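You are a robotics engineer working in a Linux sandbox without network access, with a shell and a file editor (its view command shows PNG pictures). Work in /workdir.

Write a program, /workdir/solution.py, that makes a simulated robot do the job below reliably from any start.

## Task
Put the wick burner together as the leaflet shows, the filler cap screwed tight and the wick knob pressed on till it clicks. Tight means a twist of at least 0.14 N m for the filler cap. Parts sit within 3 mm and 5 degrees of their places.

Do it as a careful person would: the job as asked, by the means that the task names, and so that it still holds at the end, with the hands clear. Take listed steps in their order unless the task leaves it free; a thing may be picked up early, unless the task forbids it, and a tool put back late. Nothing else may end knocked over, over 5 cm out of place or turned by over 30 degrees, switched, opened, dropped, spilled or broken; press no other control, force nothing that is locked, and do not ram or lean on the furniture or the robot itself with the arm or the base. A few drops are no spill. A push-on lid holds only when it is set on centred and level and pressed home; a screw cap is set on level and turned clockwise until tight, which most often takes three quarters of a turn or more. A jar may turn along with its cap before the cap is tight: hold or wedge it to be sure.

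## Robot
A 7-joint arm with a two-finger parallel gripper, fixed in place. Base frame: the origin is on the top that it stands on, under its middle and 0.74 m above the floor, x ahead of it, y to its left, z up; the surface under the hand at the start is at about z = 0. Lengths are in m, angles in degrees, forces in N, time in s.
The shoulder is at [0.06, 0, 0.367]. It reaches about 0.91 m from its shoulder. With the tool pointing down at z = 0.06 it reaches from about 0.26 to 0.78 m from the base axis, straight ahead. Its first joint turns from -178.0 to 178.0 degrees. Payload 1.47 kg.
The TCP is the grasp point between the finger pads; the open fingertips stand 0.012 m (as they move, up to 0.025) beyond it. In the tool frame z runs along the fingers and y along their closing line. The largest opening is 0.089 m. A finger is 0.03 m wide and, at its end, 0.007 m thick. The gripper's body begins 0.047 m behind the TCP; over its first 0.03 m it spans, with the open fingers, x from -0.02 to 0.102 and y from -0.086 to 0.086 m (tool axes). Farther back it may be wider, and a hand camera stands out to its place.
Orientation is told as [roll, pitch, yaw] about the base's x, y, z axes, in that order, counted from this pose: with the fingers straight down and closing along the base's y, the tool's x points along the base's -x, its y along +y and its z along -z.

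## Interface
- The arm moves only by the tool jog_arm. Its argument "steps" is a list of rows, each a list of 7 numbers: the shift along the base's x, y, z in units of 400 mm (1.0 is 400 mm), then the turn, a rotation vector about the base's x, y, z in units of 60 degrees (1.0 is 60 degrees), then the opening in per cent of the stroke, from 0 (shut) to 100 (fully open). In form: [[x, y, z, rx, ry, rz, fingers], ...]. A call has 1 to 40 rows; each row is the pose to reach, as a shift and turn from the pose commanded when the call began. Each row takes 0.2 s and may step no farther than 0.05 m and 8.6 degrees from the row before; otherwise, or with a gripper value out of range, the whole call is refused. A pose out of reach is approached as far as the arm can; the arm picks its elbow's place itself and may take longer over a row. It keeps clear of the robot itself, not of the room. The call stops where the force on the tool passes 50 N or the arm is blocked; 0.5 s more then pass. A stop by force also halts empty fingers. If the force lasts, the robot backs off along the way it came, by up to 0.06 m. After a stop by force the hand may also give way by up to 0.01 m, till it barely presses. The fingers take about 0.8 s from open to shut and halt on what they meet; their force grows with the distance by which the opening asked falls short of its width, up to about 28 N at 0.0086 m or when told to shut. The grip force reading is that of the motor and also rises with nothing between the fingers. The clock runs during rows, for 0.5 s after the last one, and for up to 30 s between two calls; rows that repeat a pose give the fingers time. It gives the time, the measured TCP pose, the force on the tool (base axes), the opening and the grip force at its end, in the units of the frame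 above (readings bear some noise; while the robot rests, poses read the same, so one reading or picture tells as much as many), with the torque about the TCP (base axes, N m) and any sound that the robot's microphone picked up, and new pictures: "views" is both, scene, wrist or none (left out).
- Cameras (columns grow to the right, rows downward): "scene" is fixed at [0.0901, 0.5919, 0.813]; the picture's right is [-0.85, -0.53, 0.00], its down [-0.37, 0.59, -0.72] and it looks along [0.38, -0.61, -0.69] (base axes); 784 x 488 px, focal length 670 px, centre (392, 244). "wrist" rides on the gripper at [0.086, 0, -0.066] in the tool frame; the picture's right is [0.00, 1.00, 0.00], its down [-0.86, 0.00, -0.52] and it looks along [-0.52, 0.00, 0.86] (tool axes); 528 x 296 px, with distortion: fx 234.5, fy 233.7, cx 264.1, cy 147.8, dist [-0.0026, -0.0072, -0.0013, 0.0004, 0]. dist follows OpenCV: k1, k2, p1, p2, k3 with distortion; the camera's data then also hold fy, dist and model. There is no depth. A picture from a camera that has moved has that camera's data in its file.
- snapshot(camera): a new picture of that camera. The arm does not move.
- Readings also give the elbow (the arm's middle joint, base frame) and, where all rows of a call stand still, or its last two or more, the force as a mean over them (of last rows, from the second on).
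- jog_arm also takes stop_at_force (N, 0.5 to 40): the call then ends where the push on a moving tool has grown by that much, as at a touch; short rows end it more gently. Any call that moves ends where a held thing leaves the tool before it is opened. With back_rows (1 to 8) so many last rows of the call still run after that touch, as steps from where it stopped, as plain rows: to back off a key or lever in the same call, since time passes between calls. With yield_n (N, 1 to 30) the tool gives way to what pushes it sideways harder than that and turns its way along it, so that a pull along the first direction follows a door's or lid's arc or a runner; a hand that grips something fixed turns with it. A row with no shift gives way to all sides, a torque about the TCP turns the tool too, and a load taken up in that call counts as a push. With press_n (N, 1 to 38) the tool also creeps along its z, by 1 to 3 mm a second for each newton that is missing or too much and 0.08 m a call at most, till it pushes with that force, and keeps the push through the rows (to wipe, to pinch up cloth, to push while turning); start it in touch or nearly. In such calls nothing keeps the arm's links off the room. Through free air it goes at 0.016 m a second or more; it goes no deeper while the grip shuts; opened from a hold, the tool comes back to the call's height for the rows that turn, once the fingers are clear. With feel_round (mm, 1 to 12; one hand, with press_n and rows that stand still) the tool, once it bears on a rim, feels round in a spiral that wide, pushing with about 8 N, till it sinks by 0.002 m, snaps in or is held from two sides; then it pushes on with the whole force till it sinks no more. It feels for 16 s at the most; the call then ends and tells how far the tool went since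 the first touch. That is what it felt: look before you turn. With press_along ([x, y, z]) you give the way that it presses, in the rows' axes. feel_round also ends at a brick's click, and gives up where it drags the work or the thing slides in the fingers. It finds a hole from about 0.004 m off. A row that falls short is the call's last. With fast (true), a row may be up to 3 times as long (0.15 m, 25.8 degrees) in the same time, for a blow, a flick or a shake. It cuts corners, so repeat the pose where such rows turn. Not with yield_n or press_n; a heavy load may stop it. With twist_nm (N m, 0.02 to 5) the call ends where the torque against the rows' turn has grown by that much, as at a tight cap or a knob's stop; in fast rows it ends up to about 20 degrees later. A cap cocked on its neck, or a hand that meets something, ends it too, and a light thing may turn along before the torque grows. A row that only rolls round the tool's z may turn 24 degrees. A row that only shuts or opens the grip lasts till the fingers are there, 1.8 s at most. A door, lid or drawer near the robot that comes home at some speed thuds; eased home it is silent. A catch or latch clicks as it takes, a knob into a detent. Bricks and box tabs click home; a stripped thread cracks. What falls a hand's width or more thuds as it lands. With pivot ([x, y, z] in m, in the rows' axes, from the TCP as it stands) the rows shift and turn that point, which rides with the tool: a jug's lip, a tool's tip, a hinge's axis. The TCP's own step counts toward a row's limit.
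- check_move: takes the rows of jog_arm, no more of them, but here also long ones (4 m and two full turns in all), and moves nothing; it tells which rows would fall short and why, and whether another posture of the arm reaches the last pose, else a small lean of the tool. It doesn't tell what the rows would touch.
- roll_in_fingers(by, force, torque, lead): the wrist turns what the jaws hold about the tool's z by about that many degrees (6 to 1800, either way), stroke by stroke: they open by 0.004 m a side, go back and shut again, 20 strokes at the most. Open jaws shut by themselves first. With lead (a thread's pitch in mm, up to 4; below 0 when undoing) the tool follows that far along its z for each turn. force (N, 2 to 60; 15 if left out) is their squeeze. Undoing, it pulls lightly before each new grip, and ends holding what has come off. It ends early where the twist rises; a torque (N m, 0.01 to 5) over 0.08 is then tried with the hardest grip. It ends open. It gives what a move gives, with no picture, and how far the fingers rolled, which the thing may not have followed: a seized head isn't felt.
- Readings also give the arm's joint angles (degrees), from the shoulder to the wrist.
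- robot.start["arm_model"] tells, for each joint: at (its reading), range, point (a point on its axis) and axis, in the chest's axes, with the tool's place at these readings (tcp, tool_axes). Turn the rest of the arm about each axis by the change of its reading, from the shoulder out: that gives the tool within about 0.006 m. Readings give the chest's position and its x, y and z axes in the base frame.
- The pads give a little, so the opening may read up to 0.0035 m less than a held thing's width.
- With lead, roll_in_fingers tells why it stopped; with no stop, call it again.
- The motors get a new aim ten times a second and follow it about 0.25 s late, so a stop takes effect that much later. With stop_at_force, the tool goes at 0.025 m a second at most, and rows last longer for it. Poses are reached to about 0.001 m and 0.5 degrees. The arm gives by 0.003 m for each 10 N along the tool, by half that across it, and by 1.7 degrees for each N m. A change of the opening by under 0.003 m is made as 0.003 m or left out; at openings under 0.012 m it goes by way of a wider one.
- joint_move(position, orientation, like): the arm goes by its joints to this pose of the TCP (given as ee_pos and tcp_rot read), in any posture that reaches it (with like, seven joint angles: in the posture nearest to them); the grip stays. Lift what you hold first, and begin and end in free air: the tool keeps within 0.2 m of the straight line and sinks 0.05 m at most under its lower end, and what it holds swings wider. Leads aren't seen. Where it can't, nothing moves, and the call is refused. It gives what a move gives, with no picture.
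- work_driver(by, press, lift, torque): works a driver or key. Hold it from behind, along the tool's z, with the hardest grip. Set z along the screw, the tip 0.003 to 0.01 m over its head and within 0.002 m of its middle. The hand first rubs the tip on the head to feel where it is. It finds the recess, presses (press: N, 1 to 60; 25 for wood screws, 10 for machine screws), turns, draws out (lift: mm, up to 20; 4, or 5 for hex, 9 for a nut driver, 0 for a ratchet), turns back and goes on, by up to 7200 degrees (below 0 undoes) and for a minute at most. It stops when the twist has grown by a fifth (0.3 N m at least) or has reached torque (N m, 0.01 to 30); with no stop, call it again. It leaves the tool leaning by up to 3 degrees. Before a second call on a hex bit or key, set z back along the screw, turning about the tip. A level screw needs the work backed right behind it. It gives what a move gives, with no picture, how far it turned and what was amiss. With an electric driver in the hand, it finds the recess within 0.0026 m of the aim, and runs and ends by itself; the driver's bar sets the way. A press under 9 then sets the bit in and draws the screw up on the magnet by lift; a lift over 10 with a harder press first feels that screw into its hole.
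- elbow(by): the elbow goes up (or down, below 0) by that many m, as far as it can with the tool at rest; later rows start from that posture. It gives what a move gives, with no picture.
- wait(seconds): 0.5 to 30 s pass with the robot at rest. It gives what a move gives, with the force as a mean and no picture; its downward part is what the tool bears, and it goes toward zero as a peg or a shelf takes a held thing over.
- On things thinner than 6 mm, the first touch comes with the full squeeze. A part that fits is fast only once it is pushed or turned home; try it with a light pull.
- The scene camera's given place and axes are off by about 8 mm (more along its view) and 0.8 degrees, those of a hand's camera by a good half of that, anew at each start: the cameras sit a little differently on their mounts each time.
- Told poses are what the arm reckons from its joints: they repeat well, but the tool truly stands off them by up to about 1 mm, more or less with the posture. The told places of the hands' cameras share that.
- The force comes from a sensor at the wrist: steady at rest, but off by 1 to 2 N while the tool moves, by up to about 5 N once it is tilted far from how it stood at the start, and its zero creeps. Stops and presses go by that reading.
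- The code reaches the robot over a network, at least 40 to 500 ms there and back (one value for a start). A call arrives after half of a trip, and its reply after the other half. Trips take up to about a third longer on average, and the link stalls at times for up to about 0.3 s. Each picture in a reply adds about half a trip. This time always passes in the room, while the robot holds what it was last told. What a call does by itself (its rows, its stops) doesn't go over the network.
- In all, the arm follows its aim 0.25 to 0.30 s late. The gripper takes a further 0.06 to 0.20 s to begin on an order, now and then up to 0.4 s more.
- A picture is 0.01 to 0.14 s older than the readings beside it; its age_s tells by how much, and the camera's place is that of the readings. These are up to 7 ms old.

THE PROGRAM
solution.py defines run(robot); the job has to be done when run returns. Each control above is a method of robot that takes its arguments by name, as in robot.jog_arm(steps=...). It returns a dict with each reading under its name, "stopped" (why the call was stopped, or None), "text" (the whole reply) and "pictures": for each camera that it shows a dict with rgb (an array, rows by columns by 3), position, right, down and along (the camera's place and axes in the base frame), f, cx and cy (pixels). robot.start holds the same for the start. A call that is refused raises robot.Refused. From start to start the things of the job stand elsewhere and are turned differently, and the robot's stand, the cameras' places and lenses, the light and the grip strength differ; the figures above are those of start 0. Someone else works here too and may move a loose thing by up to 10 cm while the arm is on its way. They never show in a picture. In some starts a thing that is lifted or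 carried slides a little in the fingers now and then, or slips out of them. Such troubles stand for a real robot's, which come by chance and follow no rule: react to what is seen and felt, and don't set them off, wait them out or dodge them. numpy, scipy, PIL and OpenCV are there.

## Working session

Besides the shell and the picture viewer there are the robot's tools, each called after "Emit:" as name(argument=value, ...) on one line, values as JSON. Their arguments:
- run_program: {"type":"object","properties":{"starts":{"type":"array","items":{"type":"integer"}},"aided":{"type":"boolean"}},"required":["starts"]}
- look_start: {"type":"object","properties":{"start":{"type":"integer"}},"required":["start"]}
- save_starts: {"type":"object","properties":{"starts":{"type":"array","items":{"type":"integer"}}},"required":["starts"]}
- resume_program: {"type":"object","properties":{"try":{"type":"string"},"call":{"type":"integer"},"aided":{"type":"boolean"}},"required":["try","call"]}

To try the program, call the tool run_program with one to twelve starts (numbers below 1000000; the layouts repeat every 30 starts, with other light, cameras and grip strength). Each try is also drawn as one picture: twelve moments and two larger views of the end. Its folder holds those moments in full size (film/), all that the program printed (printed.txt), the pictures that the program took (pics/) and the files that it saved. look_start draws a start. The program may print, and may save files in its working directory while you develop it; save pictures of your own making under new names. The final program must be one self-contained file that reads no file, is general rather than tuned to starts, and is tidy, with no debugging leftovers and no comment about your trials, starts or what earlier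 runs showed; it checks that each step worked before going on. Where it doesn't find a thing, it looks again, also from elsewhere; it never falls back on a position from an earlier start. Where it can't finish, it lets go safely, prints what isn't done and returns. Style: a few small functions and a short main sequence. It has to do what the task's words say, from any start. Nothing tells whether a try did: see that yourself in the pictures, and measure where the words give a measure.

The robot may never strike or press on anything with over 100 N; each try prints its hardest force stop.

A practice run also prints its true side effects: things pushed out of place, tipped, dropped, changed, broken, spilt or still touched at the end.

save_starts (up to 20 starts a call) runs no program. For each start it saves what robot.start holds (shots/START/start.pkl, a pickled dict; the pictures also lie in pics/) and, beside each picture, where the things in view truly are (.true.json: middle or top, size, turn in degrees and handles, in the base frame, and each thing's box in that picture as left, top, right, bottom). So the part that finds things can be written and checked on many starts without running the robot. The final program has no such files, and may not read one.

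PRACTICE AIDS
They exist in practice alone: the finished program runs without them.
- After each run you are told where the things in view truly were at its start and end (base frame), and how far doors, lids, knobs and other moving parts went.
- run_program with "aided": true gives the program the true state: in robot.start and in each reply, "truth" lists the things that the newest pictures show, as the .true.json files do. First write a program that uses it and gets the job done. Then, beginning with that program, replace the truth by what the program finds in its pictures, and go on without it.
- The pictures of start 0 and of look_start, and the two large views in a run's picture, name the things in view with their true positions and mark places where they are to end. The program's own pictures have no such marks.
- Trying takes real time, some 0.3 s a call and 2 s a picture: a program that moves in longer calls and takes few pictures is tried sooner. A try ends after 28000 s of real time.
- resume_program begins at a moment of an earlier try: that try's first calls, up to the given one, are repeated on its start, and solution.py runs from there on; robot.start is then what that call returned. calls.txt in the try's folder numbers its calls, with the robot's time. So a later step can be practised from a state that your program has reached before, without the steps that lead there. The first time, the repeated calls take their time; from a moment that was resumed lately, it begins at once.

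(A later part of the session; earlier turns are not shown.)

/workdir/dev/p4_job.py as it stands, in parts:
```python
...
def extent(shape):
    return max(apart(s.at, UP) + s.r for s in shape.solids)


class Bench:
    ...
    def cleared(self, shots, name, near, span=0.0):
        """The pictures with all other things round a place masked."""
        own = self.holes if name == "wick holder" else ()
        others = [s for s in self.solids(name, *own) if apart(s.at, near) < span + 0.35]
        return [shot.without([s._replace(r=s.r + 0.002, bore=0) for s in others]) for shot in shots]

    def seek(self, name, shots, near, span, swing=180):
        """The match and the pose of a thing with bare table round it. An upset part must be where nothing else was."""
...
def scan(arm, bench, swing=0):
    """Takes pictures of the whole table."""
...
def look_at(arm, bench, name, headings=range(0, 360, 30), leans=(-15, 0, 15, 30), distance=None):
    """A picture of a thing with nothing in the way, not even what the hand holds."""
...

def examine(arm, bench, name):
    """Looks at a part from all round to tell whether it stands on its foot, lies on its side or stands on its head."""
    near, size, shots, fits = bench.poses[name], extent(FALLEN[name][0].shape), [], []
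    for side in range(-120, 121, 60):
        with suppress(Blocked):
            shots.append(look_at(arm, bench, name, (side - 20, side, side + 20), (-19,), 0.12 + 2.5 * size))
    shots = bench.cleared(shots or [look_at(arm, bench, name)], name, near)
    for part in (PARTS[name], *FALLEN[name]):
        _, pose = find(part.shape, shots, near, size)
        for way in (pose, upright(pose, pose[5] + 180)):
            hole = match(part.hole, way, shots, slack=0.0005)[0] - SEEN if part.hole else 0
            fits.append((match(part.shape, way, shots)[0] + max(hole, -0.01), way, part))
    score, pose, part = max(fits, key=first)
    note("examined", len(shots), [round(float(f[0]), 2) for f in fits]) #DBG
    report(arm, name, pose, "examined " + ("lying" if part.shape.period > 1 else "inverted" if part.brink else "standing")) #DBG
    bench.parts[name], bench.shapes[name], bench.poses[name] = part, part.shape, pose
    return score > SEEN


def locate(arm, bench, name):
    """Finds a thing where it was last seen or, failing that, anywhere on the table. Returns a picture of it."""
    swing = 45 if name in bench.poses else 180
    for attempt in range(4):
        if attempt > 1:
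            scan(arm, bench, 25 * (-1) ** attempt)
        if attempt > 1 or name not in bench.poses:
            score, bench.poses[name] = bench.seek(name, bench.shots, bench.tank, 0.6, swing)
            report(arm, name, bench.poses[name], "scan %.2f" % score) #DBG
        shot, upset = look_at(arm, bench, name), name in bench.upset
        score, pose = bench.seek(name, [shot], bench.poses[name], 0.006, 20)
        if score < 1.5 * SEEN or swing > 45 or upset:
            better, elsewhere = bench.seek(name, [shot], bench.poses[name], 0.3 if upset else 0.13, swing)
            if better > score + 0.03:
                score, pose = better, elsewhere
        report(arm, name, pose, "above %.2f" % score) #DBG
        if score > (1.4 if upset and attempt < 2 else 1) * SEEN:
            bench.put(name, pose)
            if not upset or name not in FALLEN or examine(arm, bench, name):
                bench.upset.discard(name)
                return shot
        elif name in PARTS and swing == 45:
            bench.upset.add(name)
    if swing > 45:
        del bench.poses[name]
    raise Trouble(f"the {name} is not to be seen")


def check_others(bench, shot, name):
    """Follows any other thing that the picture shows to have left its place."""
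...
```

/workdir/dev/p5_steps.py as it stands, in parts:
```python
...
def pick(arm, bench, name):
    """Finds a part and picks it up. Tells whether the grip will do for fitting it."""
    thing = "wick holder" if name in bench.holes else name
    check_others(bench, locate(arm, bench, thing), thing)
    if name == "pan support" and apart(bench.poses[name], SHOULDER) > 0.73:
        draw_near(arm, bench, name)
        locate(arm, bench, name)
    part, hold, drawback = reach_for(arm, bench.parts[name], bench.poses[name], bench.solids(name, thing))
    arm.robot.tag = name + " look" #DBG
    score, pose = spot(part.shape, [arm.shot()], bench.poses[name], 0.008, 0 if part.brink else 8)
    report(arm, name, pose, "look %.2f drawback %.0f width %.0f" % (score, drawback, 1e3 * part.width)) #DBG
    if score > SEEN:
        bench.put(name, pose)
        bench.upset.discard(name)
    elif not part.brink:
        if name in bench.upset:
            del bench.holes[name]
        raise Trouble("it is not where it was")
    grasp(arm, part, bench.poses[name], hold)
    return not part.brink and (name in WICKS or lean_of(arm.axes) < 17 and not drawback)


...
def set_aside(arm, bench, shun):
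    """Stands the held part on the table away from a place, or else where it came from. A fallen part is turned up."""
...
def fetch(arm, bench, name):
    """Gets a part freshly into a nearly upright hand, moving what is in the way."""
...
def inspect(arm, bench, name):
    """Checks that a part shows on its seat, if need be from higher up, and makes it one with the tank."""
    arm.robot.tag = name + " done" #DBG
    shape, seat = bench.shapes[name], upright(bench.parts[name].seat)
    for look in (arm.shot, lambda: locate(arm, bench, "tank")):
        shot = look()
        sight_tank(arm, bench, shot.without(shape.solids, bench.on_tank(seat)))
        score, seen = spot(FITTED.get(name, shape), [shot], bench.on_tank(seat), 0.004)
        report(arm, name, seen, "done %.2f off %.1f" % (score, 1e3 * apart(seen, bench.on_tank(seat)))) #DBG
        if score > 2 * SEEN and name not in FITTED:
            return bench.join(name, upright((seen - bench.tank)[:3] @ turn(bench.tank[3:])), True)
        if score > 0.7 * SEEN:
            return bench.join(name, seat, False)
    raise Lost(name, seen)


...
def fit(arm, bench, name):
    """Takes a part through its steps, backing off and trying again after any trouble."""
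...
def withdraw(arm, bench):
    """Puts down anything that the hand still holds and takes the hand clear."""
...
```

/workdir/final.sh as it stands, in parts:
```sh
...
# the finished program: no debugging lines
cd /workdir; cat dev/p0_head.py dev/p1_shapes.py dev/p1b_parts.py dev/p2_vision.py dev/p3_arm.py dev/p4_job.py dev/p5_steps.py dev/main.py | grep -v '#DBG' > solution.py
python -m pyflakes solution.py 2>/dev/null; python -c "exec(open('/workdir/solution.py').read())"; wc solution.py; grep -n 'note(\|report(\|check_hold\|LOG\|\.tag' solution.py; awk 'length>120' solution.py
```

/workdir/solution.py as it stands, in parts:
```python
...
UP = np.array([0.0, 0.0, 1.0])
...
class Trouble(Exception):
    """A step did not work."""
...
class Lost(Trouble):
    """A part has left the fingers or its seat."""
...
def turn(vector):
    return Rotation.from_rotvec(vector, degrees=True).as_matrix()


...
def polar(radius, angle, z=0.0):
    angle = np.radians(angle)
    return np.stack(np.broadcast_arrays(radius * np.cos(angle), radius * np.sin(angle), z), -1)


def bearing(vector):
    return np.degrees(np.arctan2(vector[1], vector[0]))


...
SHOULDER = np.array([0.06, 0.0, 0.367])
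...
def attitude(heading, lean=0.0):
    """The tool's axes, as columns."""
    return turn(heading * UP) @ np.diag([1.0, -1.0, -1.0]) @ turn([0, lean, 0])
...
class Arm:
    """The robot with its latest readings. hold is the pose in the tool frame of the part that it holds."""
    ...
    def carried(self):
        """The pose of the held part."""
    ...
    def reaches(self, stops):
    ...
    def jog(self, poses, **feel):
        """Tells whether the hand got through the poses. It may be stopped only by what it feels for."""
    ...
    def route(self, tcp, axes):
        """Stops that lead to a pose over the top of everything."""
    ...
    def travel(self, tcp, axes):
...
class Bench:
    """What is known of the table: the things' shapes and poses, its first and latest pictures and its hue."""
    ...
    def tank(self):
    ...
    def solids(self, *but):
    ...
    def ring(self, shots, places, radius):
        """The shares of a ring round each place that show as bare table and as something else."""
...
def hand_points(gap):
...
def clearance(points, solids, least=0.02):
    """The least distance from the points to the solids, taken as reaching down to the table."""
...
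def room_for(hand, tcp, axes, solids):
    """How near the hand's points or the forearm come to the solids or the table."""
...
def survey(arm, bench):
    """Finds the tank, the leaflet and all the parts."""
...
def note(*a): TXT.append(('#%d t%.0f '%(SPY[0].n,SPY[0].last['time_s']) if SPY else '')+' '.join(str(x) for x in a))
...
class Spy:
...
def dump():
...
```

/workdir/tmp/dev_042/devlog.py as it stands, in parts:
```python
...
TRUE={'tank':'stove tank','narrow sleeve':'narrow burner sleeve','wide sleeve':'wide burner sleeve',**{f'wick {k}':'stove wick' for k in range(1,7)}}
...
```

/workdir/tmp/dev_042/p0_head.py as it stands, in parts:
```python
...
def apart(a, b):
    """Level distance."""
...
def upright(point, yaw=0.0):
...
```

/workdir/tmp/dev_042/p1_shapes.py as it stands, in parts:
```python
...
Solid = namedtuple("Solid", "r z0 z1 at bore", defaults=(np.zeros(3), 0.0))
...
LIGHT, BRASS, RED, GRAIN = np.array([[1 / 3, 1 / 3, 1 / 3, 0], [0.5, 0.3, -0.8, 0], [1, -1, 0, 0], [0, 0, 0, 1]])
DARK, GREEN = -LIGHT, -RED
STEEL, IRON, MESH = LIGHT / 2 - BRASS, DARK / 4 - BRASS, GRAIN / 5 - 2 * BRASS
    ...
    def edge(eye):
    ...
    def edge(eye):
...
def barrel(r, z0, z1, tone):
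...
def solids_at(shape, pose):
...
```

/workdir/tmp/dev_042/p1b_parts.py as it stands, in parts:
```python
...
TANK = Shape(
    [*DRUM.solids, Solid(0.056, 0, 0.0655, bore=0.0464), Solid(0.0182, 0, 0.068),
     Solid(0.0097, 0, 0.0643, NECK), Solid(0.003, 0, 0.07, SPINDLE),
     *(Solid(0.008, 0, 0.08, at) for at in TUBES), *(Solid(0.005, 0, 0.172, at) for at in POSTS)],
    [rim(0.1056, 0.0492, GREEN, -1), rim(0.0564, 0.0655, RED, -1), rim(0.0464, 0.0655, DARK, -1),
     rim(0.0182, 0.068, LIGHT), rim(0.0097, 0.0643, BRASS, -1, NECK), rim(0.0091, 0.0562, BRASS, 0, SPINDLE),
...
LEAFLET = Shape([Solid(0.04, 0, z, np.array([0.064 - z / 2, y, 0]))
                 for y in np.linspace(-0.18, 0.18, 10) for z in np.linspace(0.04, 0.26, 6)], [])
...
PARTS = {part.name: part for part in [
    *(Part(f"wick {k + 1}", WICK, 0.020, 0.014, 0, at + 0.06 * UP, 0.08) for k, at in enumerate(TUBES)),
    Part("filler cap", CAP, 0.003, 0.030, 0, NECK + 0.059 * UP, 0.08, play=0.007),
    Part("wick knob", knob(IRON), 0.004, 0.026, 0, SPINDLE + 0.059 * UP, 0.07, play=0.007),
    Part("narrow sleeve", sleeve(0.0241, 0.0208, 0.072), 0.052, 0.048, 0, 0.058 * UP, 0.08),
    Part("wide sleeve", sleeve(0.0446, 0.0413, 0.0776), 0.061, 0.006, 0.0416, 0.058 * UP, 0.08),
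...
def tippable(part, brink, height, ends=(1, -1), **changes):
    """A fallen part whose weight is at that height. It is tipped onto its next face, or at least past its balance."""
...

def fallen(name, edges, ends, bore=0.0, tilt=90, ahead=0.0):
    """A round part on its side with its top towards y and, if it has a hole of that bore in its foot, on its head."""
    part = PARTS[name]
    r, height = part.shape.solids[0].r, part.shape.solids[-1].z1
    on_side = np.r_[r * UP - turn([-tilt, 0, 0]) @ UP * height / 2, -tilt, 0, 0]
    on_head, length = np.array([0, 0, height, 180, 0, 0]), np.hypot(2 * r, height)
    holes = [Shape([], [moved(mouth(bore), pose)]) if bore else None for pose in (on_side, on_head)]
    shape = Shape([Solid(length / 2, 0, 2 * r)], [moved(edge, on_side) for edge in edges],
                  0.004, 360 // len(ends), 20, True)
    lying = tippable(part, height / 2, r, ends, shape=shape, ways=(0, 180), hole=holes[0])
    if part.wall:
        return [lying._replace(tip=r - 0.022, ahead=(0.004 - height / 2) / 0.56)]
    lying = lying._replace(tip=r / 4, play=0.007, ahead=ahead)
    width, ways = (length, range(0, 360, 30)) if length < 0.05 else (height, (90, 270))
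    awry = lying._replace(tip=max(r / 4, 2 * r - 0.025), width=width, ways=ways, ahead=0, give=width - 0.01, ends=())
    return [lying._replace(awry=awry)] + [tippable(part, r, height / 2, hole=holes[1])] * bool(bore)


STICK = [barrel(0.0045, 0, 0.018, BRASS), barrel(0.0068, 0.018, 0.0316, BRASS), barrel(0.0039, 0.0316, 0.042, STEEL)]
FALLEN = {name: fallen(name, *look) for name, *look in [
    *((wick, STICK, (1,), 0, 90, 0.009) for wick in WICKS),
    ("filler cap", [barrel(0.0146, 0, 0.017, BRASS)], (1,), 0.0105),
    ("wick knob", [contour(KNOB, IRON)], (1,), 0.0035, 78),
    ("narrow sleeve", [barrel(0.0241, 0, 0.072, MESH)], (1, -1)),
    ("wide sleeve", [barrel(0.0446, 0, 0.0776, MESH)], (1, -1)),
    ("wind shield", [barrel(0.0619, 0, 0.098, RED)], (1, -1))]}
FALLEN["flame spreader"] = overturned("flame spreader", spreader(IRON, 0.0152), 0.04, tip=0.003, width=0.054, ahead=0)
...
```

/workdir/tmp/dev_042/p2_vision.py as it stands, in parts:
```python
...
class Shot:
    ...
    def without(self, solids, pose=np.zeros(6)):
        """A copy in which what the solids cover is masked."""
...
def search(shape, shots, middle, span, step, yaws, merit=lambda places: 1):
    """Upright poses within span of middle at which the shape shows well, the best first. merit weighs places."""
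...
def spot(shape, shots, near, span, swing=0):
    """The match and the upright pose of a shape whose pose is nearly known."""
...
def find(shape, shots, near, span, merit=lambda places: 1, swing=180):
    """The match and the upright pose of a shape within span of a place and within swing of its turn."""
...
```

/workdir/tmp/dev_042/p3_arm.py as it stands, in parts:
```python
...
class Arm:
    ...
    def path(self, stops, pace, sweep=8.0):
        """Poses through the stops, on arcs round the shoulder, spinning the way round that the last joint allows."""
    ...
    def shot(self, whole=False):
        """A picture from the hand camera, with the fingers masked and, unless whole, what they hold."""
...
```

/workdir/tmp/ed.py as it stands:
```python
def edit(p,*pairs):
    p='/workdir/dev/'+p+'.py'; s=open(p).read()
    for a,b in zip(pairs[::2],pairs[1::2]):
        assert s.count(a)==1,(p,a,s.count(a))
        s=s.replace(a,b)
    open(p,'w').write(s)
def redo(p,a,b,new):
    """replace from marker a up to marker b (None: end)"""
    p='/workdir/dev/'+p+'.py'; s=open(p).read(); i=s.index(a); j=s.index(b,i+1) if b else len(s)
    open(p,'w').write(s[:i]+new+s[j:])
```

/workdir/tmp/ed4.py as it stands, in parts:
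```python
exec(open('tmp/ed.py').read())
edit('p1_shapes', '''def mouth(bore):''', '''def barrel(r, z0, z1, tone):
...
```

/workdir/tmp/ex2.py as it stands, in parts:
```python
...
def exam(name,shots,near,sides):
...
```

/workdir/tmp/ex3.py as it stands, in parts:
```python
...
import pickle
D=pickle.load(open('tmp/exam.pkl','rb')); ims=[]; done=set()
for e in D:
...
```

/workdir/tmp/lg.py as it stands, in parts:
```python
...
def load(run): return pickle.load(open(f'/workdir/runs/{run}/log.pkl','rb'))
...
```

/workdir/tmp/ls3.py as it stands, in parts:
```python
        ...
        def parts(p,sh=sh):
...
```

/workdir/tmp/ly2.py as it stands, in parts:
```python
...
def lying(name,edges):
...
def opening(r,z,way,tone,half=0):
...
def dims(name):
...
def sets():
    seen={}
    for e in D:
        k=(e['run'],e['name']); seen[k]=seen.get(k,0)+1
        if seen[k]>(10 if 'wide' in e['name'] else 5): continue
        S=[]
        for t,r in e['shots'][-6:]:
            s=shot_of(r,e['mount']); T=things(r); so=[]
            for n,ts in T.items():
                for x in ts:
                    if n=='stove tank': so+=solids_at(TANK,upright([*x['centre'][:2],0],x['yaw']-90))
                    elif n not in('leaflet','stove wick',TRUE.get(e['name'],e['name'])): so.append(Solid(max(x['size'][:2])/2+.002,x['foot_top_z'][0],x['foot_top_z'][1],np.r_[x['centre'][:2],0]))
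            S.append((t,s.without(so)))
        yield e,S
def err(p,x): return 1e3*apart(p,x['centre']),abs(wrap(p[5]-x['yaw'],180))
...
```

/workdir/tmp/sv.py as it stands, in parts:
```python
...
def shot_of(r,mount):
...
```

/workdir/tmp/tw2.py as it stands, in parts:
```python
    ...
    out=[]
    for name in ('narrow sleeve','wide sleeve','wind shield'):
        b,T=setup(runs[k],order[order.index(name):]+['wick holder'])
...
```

View /workdir/tmp/a.png

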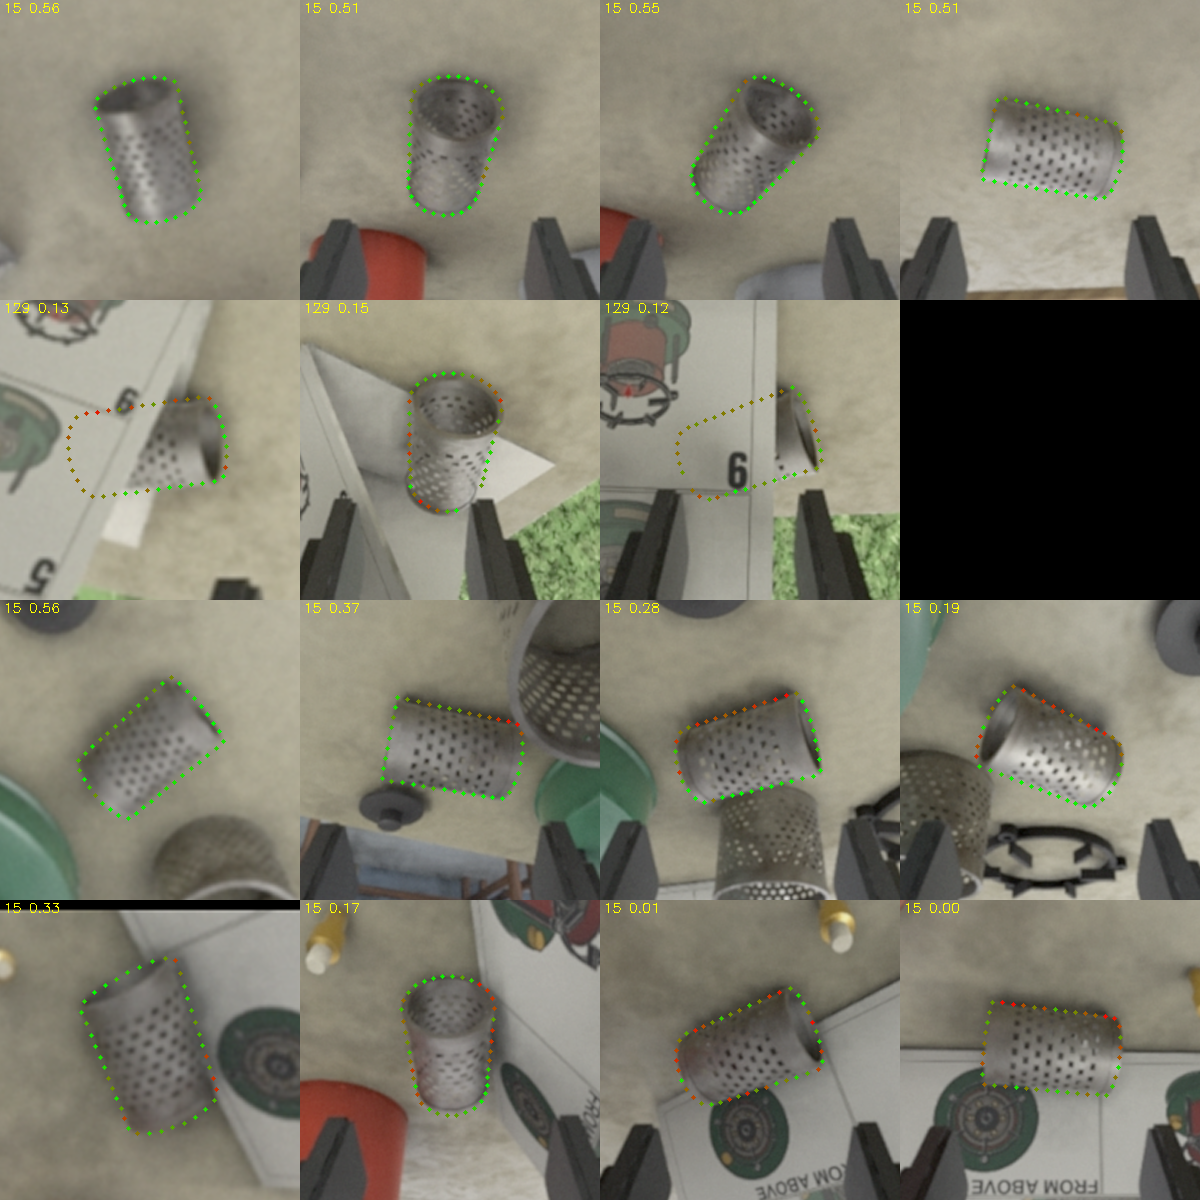

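```bash
cd /workdir && python - <<'E'
import glob,re,numpy as np
for f in sorted(glob.glob('runs/0[34]*/notes.txt')):
    N=open(f).read().split('\n')
    for k,l in enumerate(N):
        m=re.search(r't\d+ (.*) examined \w+ .*true-est \[([^]]*)\] tilt (\d+)',l)
        if m and np.hypot(*[float(v) for v in m.group(2).split()[:2]])>40 and '(old)' not in l[-8:] or m and np.hypot(*[float(v) for v in m.group(2).split()[:2]])>90:
            sc=re.search(r'examined (\d) (\[.*\])',N[k-1]); ab=[re.search(r'above (\S+)',x).group(1) for x in N[max(0,k-14):k] if m.group(1)+' above' in x][-1:]
            print(f[5:17],m.group(1),'n',sc.group(1),'best',max(eval(sc.group(2))),'above',ab,'err',m.group(2))
E
```

```text
031_start140 narrow sleeve n 5 best 0.14 above ['0.28'] err   -8.2 -248.5  -10. 
031_start140 wide sleeve n 1 best 0.27 above ['0.30'] err  -17.1 -114.2    0. 
031_start140 narrow sleeve n 4 best 0.2 above ['0.36'] err  109.9 -178.4  -10. 
031_start140 narrow sleeve n 2 best 0.24 above ['0.37'] err 126.7 -63.7 -10. 
032_start0/n wick 2 n 1 best 0.17 above ['0.28'] err  15.3 495.2  60. 
032_start0/n wick 2 n 1 best 0.25 above ['0.37'] err -195.9  461.2   60. 
032_start0/n wick 2 n 1 best 0.26 above ['0.29'] err -137.3  486.4   60. 
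032_start0/n wick 2 n 1 best 0.24 above ['0.28'] err -179.5  460.3   60. 
032_start0/n wick 2 n 1 best 0.24 above ['0.30'] err 173.5  14.7   4. 
032_start0/n wick 2 n 1 best 0.06 above ['0.28'] err -282.5  214.6   60. 
032_start0/n wick 2 n 1 best 0.08 above ['0.35'] err -287.4  193.    60. 
032_start0/n wick 2 n 1 best 0.15 above ['0.28'] err 180.1  98.8   4. 
032_start0/n wick 2 n 1 best 0.13 above ['0.34'] err -132.   464.5   60. 
032_start0/n wick 2 n 1 best 0.06 above ['0.31'] err -281.9  173.2   60. 
032_start0/n wick 2 n 1 best 0.16 above ['0.29'] err   8.1 494.1  60. 
032_start0/n narrow sleeve n 3 best 0.39 above ['0.46'] err  82.3 209.   36. 
032_start0/n narrow sleeve n 5 best 0.11 above ['0.51'] err  40.4 -42.9  33. 
032_start0/n narrow sleeve n 3 best 0.35 above ['0.51'] err  94.5 208.1  33. 
032_start0/n narrow sleeve n 3 best 0.32 above ['0.48'] err  81.1 210.8  33. 
032_start0/n narrow sleeve n 4 best 0.09 above ['0.37'] err -72.2 -48.3  32. 
032_start0/n narrow sleeve n 4 best 0.22 above ['0.32'] err -94.8  -8.8  32. 
032_start0/n narrow sleeve n 2 best 0.59 above ['0.51'] err 232.4 192.2  32. 
032_start0/n narrow sleeve n 4 best 0.13 above ['0.54'] err -76.7 -28.7  29. 
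032_start0/n narrow sleeve n 4 best 0.09 above ['0.43'] err 45.  -2.7 29. 
032_start0/n narrow sleeve n 2 best 0.39 above ['0.38'] err 223.1 196.6  29. 
032_start0/n narrow sleeve n 4 best 0.12 above ['0.37'] err -78.1 -31.4  26. 
032_start0/n narrow sleeve n 2 best 0.26 above ['0.33'] err -99.6  -8.5  26. 
032_start0/n narrow sleeve n 3 best 0.33 above ['0.51'] err 105.9 212.7  26. 
032_start0/n narrow sleeve n 4 best 0.12 above ['0.43'] err  43.1 -27.1  26. 
032_start0/n narrow sleeve n 3 best 0.37 above ['0.41'] err 113.5 211.2  26. 
032_start15/ wick 1 n 1 best 0.24 above ['0.29'] err 156.9 169.2   4. 
032_start15/ wick 1 n 1 best 0.3 above ['0.28'] err 119.6  67.6   4. 
032_start15/ wick 1 n 1 best 0.23 above ['0.29'] err -321.6  646.6    4. 
032_start15/ wick 1 n 1 best 0.15 above ['0.28'] err -306.   598.7    4. 
032_start15/ wick 1 n 1 best 0.28 above ['0.32'] err 106.4  -2.6   4. 
032_start15/ wick 1 n 1 best 0.16 above ['0.28'] err 131.7  82.7   4. 
032_start15/ wick 1 n 1 best 0.22 above ['0.29'] err 115.  140.4   4. 
032_start15/ wick 1 n 1 best 0.24 above ['0.28'] err -320.7  647.8    4. 
032_start15/ wick 2 n 1 best 0.22 above ['0.27'] err -325.5  646.3    4. 
032_start15/ wick 2 n 1 best 0.16 above ['0.29'] err -298.8  598.     4. 
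032_start15/ wick 2 n 1 best 0.25 above ['0.27'] err -326.2  645.9    4. 
032_start15/ wick 2 n 1 best 0.18 above ['0.31'] err 132.7  76.6   4. 
032_start15/ wick 2 n 1 best 0.29 above ['0.34'] err 107.4   4.8   4. 
032_start15/ wick 2 n 1 best 0.15 above ['0.30'] err 131.7  92.9   4. 
032_start15/ wick 2 n 2 best 0.03 above ['0.39'] err -59.5  25.7   4. 
032_start15/ wick 2 n 1 best 0.22 above ['0.27'] err -326.1  646.6    4. 
032_start15/ wick knob n 1 best 0.16 above ['0.36'] err  385.8  375.5 -740. 
032_start15/ wick knob n 1 best 0.02 above ['0.41'] err  316.7  407.6 -740. 
032_start15/ wick knob n 1 best 0.02 above ['0.40'] err  307.8  374.5 -740. 
032_start15/ wick knob n 1 best 0.02 above ['0.39'] err  306.1  370.4 -740. 
032_start15/ wick knob n 1 best 0.06 above ['0.39'] err  350.4  340.  -740. 
032_start15/ wick knob n 1 best 0.03 above ['0.41'] err  310.7  393.3 -740. 
032_start15/ wick knob n 1 best 0.1 above ['0.40'] err  360.4  342.4 -740. 
032_start15/ wick knob n 1 best 0.36 above ['0.41'] err  309.5  395.4 -740. 
032_start15/ wick knob n 1 best 0.02 above ['0.35'] err  302.1  379.4 -740. 
032_start15/ wick knob n 1 best 0.04 above ['0.38'] err  281.2  344.7 -740. 
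032_start15/ wick knob n 1 best 0.03 above ['0.41'] err  320.3  426.4 -740. 
032_start15/ narrow sleeve n 3 best 0.23 above ['0.42'] err 173.1 294.3   0. 
032_start33/ wick 2 n 3 best 0.07 above ['0.30'] err  76.9 204.6   4. 
032_start33/ wick 2 n 1 best 0.26 above ['0.38'] err -185.9  531.3   60. 
032_start33/ wick 2 n 1 best 0.23 above ['0.29'] err 161.9  96.1   4. 
032_start33/ wick 2 n 1 best 0.49 above ['0.53'] err  63.2 154.2   4. 
032_start33/ wick 2 n 4 best 0.07 above ['0.63'] err -10.6 -94.8   4. 
032_start33/ wick 2 n 1 best 0.13 above ['0.30'] err 105.6  17.4   4. 
032_start33/ wick 2 n 1 best 0.1 above ['0.29'] err 145.4 -78.    4. 
032_start33/ wick 2 n 1 best 0.16 above ['0.34'] err -237.6  545.    60. 
034_start0/n wick knob n 1 best 0.11 above ['0.55'] err 74.4 47.2 -7. 
034_start0/n wick knob n 3 best 0.01 above ['0.54'] err  35.6 149.3  -7. 
034_start0/n wick knob n 1 best 0.02 above ['0.38'] err -64.5  -4.4  -7. 
034_start0/n wick knob n 1 best 0.02 above ['0.39'] err -65.6  -3.1  -7. 
034_start0/n narrow sleeve n 3 best 0.41 above ['0.55'] err 263.7 374.8  80. 
034_start0/n narrow sleeve n 3 best 0.48 above ['0.45'] err 502.5 241.3  80. 
034_start1/n wick 1 n 4 best 0.09 above ['0.45'] err 264.5 130.8  -4. 
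034_start1/n wick 1 n 2 best 0.18 above ['0.30'] err -405.   -87.6   -4. 
034_start1/n wick 1 n 1 best 0.18 above ['0.29'] err 142.1  44.4   4. 
034_start1/n wick 1 n 1 best 0.1 above ['0.31'] err -476.1  272.8    4. 
034_start15/ narrow sleeve n 2 best 0.39 above ['0.53'] err -191.2   21.6   -6. 
034_start15/ narrow sleeve n 2 best 0.32 above ['0.52'] err -208.2   19.7   -6. 
034_start15/ narrow sleeve n 2 best 0.28 above ['0.48'] err -136.3   46.6   -6. 
034_start15/ narrow sleeve n 3 best 0.23 above ['0.54'] err -28.2  32.1  -6. 
034_start15/ narrow sleeve n 2 best 0.31 above ['0.35'] err -179.2   21.2   -6. 
034_start20/ wick knob n 4 best 0.94 above ['0.63'] err 172.6  13.6  80. 
034_start20/ wick knob n 1 best 0.28 above ['0.47'] err 354.  144.1  -2. 
034_start42/ wind shield n 4 best 0.64 above ['0.52'] err -128.1  232.7    0. 
```

```bash
cd /workdir && cat > tmp/ex4.py <<'E'
import sys; sys.path.insert(0,'/workdir/tmp')
from ly2 import *
X=pickle.load(open('tmp/exam.pkl','rb'))
def under(edge,z,tone):
    def e(eye):
        p,a,o,t=edge(eye); low=p[:,2]<z
        if tone is None: return p[~low],a[~low],o[~low],t[~low]
        return p,a,o,np.where(low[:,None],tone,t)
    return e
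def var(name,tone,zs,mouths,mesh=MESH):
    r,b,h,t=dims(name); sh=lying(name,[barrel(r,0,h,mesh)]+[opening(b,0,-1,DARK,1),opening(b,h,1,DARK,1)]*mouths)
    return sh._replace(edges=[under(sh.edges[0],zs*r,tone)]+sh.edges[1:])
V={'now':(None,-1,0),'drop':(None,.7,0),'light':(LIGHT,.7,0),'drop+m':(None,.7,1),'light+m':(LIGHT,.7,1),'m':(None,-1,1),'grain':(GRAIN/5,.7,0),'g2':(None,-1,0,GRAIN/3-2*BRASS)}
R={}; cnt={}
for e in X:
    name,x=e['name'],e['true']; so=[]
    if sys.argv[1] not in name or abs(x['tilt']-90)>3: continue
    cnt[e['run']]=cnt.get(e['run'],0)+1
    if cnt[e['run']]>(9 if 'wide' in name else 2): continue
    for n,ts in e['T'].items():
        for t in ts:
            if n=='stove tank': so+=solids_at(TANK,upright([*t['centre'][:2],0],t['yaw']-90))
            elif n=='leaflet': so+=solids_at(LEAFLET,upright([*t['centre'][:2],0],t['yaw']-90))
            elif n not in('stove wick',TRUE.get(name,name)): so.append(Solid(max(t['size'][:2])/2+.002,t['foot_top_z'][0],t['foot_top_z'][1],np.r_[t['centre'][:2],0]))
    so=[s for s in so if apart(s.at,e['near'])<.35]
    S=[shot_of(r,e['mount']).without(so) for r in e['pics']]
    for vn,v in V.items():
        sh=var(name,*v); sc,p=find(sh,S,e['near'],.02); R.setdefault(vn,[]).append((sc,*err(p,x)))
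for k in R:
    a=np.array(R[k]); print(sys.argv[1],'%-8s n%3d score %.2f/%.2f/%.2f  pos %.1f/%.1f/%.1f  yaw %.1f/%.1f/%.1f'%(k,len(a),*np.percentile(a[:,0],[50,20,0]),*np.percentile(a[:,1],[50,85,100]),*np.percentile(a[:,2],[50,85,100])),flush=True)
E
(timeout 550 python tmp/ex4.py wide > tmp/o0.txt 2>&1 & timeout 550 python tmp/ex4.py narr > tmp/o1.txt 2>&1; wait); cat tmp/o0.txt tmp/o1.txt
```

```text
wide now      n 13 score 0.37/0.31/0.24  pos 1.0/1.7/2.9  yaw 0.9/2.1/3.7
wide drop     n 13 score 0.45/0.37/0.29  pos 0.7/1.0/1.6  yaw 0.7/1.0/1.5
wide light    n 13 score 0.27/0.21/0.13  pos 1.6/19.8/34.9  yaw 1.2/88.7/89.0
wide drop+m   n 13 score 0.46/0.35/0.31  pos 1.4/1.9/2.8  yaw 1.2/1.9/3.4
wide light+m  n 13 score 0.32/0.27/0.20  pos 1.6/6.2/28.4  yaw 1.4/17.7/78.9
wide m        n 13 score 0.39/0.29/0.26  pos 1.2/1.8/4.5  yaw 1.3/2.2/3.4
wide grain    n 13 score 0.36/0.29/0.21  pos 1.1/1.5/3.0  yaw 0.8/2.3/3.2
wide g2       n 13 score 0.41/0.34/0.26  pos 1.0/1.6/12.9  yaw 1.0/2.1/3.3
narr now      n 19 score 0.43/0.35/0.22  pos 1.4/3.0/8.5  yaw 1.5/5.5/28.4
narr drop     n 19 score 0.52/0.33/0.28  pos 1.6/10.8/29.2  yaw 1.5/26.7/79.3
narr light    n 19 score 0.29/0.26/0.15  pos 2.2/19.9/28.4  yaw 0.7/27.3/78.4
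narr drop+m   n 19 score 0.52/0.43/0.25  pos 1.3/1.7/18.5  yaw 0.9/2.9/89.1
narr light+m  n 19 score 0.35/0.27/0.16  pos 1.3/14.0/28.5  yaw 0.4/18.1/73.5
narr m        n 19 score 0.43/0.38/0.22  pos 1.2/2.4/24.6  yaw 0.7/4.2/89.2
narr grain    n 19 score 0.42/0.34/0.20  pos 1.5/2.3/2.8  yaw 1.5/2.4/8.4
narr g2       n 19 score 0.48/0.38/0.27  pos 1.5/2.7/19.9  yaw 0.9/3.6/76.2
```

```bash
cd /workdir && python - <<'E'
exec(open('tmp/ed.py').read())
redo('p1b_parts', '    if part.wall:\n        return [lying', '\n\nSTICK', '''    width, ways = (length, range(0, 360, 30)) if length < 0.05 else (height, (90, 270))
    awry = lying._replace(tip=max(r / 4, 2 * r - 0.025), width=width, wall=0, ways=ways, play=0.007, ahead=0,
                          give=width - 0.01, ends=())
    lying = lying._replace(tip=r - 0.022 if part.wall else r / 4, play=0 if part.wall else 0.007, ahead=ahead,
                           awry=awry if width < 0.08 else None)
    return [lying] + [tippable(part, r, height / 2, hole=holes[1])] * bool(bore)
''')
edit('p1b_parts', 'def fallen(name, edges, ends, bore=0.0, tilt=90, ahead=0.0):', 'def fallen(name, edges, ends, ahead, bore=0.0, tilt=90):',
 '(wick, STICK, (1,), 0, 90, 0.009)', '(wick, STICK, (1,), 0.009)',
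 'BRASS)], (1,), 0.0105)', 'BRASS)], (1,), 0, 0.0105)',
 '(1,), 0.0035, 78)', '(1,), 0, 0.0035, 78)',
 '0.072, MESH)], (1, -1))', '0.072, MESH)], (1, -1), -0.03)',
 '0.0776, MESH)], (1, -1))', '0.0776, MESH)], (1, -1), -0.062)',
 '0.098, RED)], (1, -1))', '0.098, RED)], (1, -1), -0.08)')
redo('p4_job', 'def examine(', '    for part in (PARTS[name], *FALLEN[name]):', '''def examine(arm, bench, name, shots):
    """Adds views from all round to tell whether a part stands on its foot, lies on its side or stands on its head."""
    near, size, fits = bench.poses[name], extent(FALLEN[name][0].shape), []
    for side in range(-120, 121, 60):
        with suppress(Blocked):
            shots.append(look_at(arm, bench, name, (side - 20, side, side + 20), (-19,), 0.12 + 2.5 * size))
    shots[:] = bench.cleared(shots, name, near)
''')
edit('p4_job', 'anywhere on the table. Returns a picture of it."""', 'anywhere on the table. Returns pictures of it."""',
 'shot, upset = look_at(arm, bench, name), name in bench.upset', 'shots, upset = [look_at(arm, bench, name)], name in bench.upset',
 'bench.seek(name, [shot], bench.poses[name], 0.006, 20)', 'bench.seek(name, shots, bench.poses[name], 0.006, 20)',
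 'bench.seek(name, [shot], bench.poses[name], 0.3 if', 'bench.seek(name, shots, bench.poses[name], 0.3 if',
 'or examine(arm, bench, name):\n                bench.upset.discard(name)\n                return shot\n', 'or examine(arm, bench, name, shots):\n                bench.upset.discard(name)\n                return shots\n')
edit('p5_steps', '''    check_others(bench, locate(arm, bench, thing), thing)
''', '''    shots = locate(arm, bench, thing)
    check_others(bench, shots[-1], thing)
    if bench.parts[name].brink:
        scan(arm, bench)
''',
 'spot(part.shape, [arm.shot()], bench.poses[name], 0.008, 0 if part.brink else 8)', 'spot(part.shape, shots * bool(part.brink) + [arm.shot()], bench.poses[name], 0.008, 8)',
 'lambda: locate(arm, bench, "tank")):', 'lambda: locate(arm, bench, "tank")[0]):')
E
grep -n "locate(" dev/p*.py | grep -v "def \|^.*: *locate"; sed -n '/^def fallen/,/^FALLEN\["pan/p' dev/p1b_parts.py
```

```text
dev/p5_steps.py:57:    shots = locate(arm, bench, thing)
def fallen(name, edges, ends, ahead, bore=0.0, tilt=90):
    """A round part on its side with its top towards y and, if it has a hole of that bore in its foot, on its head."""
    part = PARTS[name]
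    r, height = part.shape.solids[0].r, part.shape.solids[-1].z1
    on_side = np.r_[r * UP - turn([-tilt, 0, 0]) @ UP * height / 2, -tilt, 0, 0]
    on_head, length = np.array([0, 0, height, 180, 0, 0]), np.hypot(2 * r, height)
    holes = [Shape([], [moved(mouth(bore), pose)]) if bore else None for pose in (on_side, on_head)]
    shape = Shape([Solid(length / 2, 0, 2 * r)], [moved(edge, on_side) for edge in edges],
                  0.004, 360 // len(ends), 20, True)
    lying = tippable(part, height / 2, r, ends, shape=shape, ways=(0, 180), hole=holes[0])
    width, ways = (length, range(0, 360, 30)) if length < 0.05 else (height, (90, 270))
    awry = lying._replace(tip=max(r / 4, 2 * r - 0.025), width=width, wall=0, ways=ways, play=0.007, ahead=0,
                          give=width - 0.01, ends=())
    lying = lying._replace(tip=r - 0.022 if part.wall else r / 4, play=0 if part.wall else 0.007, ahead=ahead,
                           awry=awry if width < 0.08 else None)
    return [lying] + [tippable(part, r, height / 2, hole=holes[1])] * bool(bore)


STICK = [barrel(0.0045, 0, 0.018, BRASS), barrel(0.0068, 0.018, 0.0316, BRASS), barrel(0.0039, 0.0316, 0.042, STEEL)]
FALLEN = {name: fallen(name, *look) for name, *look in [
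    *((wick, STICK, (1,), 0.009) for wick in WICKS),
    ("filler cap", [barrel(0.0146, 0, 0.017, BRASS)], (1,), 0, 0.0105),
    ("wick knob", [contour(KNOB, IRON)], (1,), 0, 0.0035, 78),
    ("narrow sleeve", [barrel(0.0241, 0, 0.072, MESH)], (1, -1), -0.03),
    ("wide sleeve", [barrel(0.0446, 0, 0.0776, MESH)], (1, -1), -0.062),
    ("wind shield", [barrel(0.0619, 0, 0.098, RED)], (1, -1), -0.08)]}
FALLEN["flame spreader"] = overturned("flame spreader", spreader(IRON, 0.0152), 0.04, tip=0.003, width=0.054, ahead=0)
FALLEN["pan support"] = overturned("pan support", support(2 * IRON, 0.0141), 0.08)
```

```bash
cd /workdir && sed -i 's/check_others(bench, shots\[-1\], thing)/check_others(bench, shots[0], thing)/' dev/p5_steps.py && ./build.sh && sed -i "s/for name in ('narrow sleeve','wide sleeve','wind shield'):/for name in ('narrow sleeve',):/" tmp/tw2.py && (python tmp/tw2.py 0 > tmp/o0.txt 2>&1 &  python tmp/tw2.py 1 > tmp/o1.txt 2>&1; wait); sort -n tmp/o0.txt tmp/o1.txt | tr '\n' ';'
cat > dev/e14.py <<'E'
PLAN = []
RNG = []


def place(arm, bench, name):
    fetch(arm, bench, name)
    if name in PLAN:
        PLAN.remove(name); rng = RNG[0]
        places = [p for p in bench.tank[:3] + polar(rng.uniform(0.13, 0.3, 400), rng.uniform(0, 360, 400))
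                  if clearance(p[None], bench.solids(name), 0.2) > 0.012 + extent(FALLEN[name][0].shape) and 0.3 < apart(p, SHOULDER) < 0.7
                  and bench.ring(bench.shots, p[None], 0.03)[0] > 0.5 and (p - bench.tank[:3]) @ polar(1, bench.outward + 90) < 0.08]
        for p in places:
            axes = attitude(bearing(p - SHOULDER) + rng.uniform(-80, 80), rng.choice([-48, 52]))
            tcp = p + 0.2 * UP - (axes @ (arm.hold[:3] + turn(arm.hold[3:]) @ (0.04 * UP))) * [1, 1, 0]
            if room_for(hand_points(0.06), tcp, axes, bench.solids(name)) > 0.015 and arm.reaches(arm.route(tcp, axes)): break
        arm.travel(tcp, axes)
        width, arm.part = arm.part.width, None
        arm.opening = width + 0.02
        arm.jog([(arm.tcp, axes)] * 4)
        note("FORCED DROP", name, arm.carried[:3])
        raise Lost(name, arm.carried)
    set_aside(arm, bench, SHOULDER)


def inspect(arm, bench, name): note("RECOVERED", name)
def screw_tight(arm, bench, name): pass
press_home = screw_tight
real_locate = locate


def locate(arm, bench, name):
    if arm.robot.n > LIMIT: raise Trouble("too long")
    return real_locate(arm, bench, name)


def run(robot):
    global LIMIT
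    RNG.append(np.random.default_rng(int(robot.start["pictures"]["scene"]["rgb"].sum())))
    names = ["narrow sleeve", "wide sleeve", "wind shield"]
    PLAN[:] = names
    robot = Spy(robot)
    arm, bench = Arm(robot), Bench()
    try:
        LIMIT = 999
        survey(arm, bench)
        for name in names:
            note("=====", name); LIMIT = robot.n + 260
            try:
                fit(arm, bench, name)
            except Trouble as t:
                print("NOT DONE", t); withdraw(arm, bench); bench.upset.clear()
        withdraw(arm, bench)
    finally:
        dump()
E
./build.sh e14 && python -c "import ast;ast.parse(open('solution.py').read())"
```

```text
0 narr 16 pl [17, 6];1 narr 24 pl [101, 213];2 narr 24 pl [81, 194];3 narr 30 pl [81, 64];4 narr 24 pl [46, 5];5 narr  9 pl [11, 5];6 narr  5 pl [14, 34];7 narr 24 pl [61, 16];8 narr 13 pl [14, 5];9 narr 17 pl [50, 3];10 narr 23 pl [43, 5];11 narr 15 pl [35, 2];12 narr 27 pl [145, 331];13 narr 23 pl [78, 150];14 narr  8 pl [37, 57];15 narr 53 pl [128, 307];16 narr 29 pl [53, 101];17 narr 30 pl [132, 277];18 narr 27 pl [25, 24];19 narr  5 pl [2, 8];20 narr 29 pl [32, 2];21 narr 13 pl [15, 2];22 narr 39 pl [131, 57];23 narr 16 pl [30, 3];24 narr 11 pl [28, 2];25 narr 10 pl [51, 121];26 narr 16 pl [54, 75];27 narr  6 pl [12, 2];28 narr 26 pl [123, 364];29 narr 19 pl [22, 3];
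```

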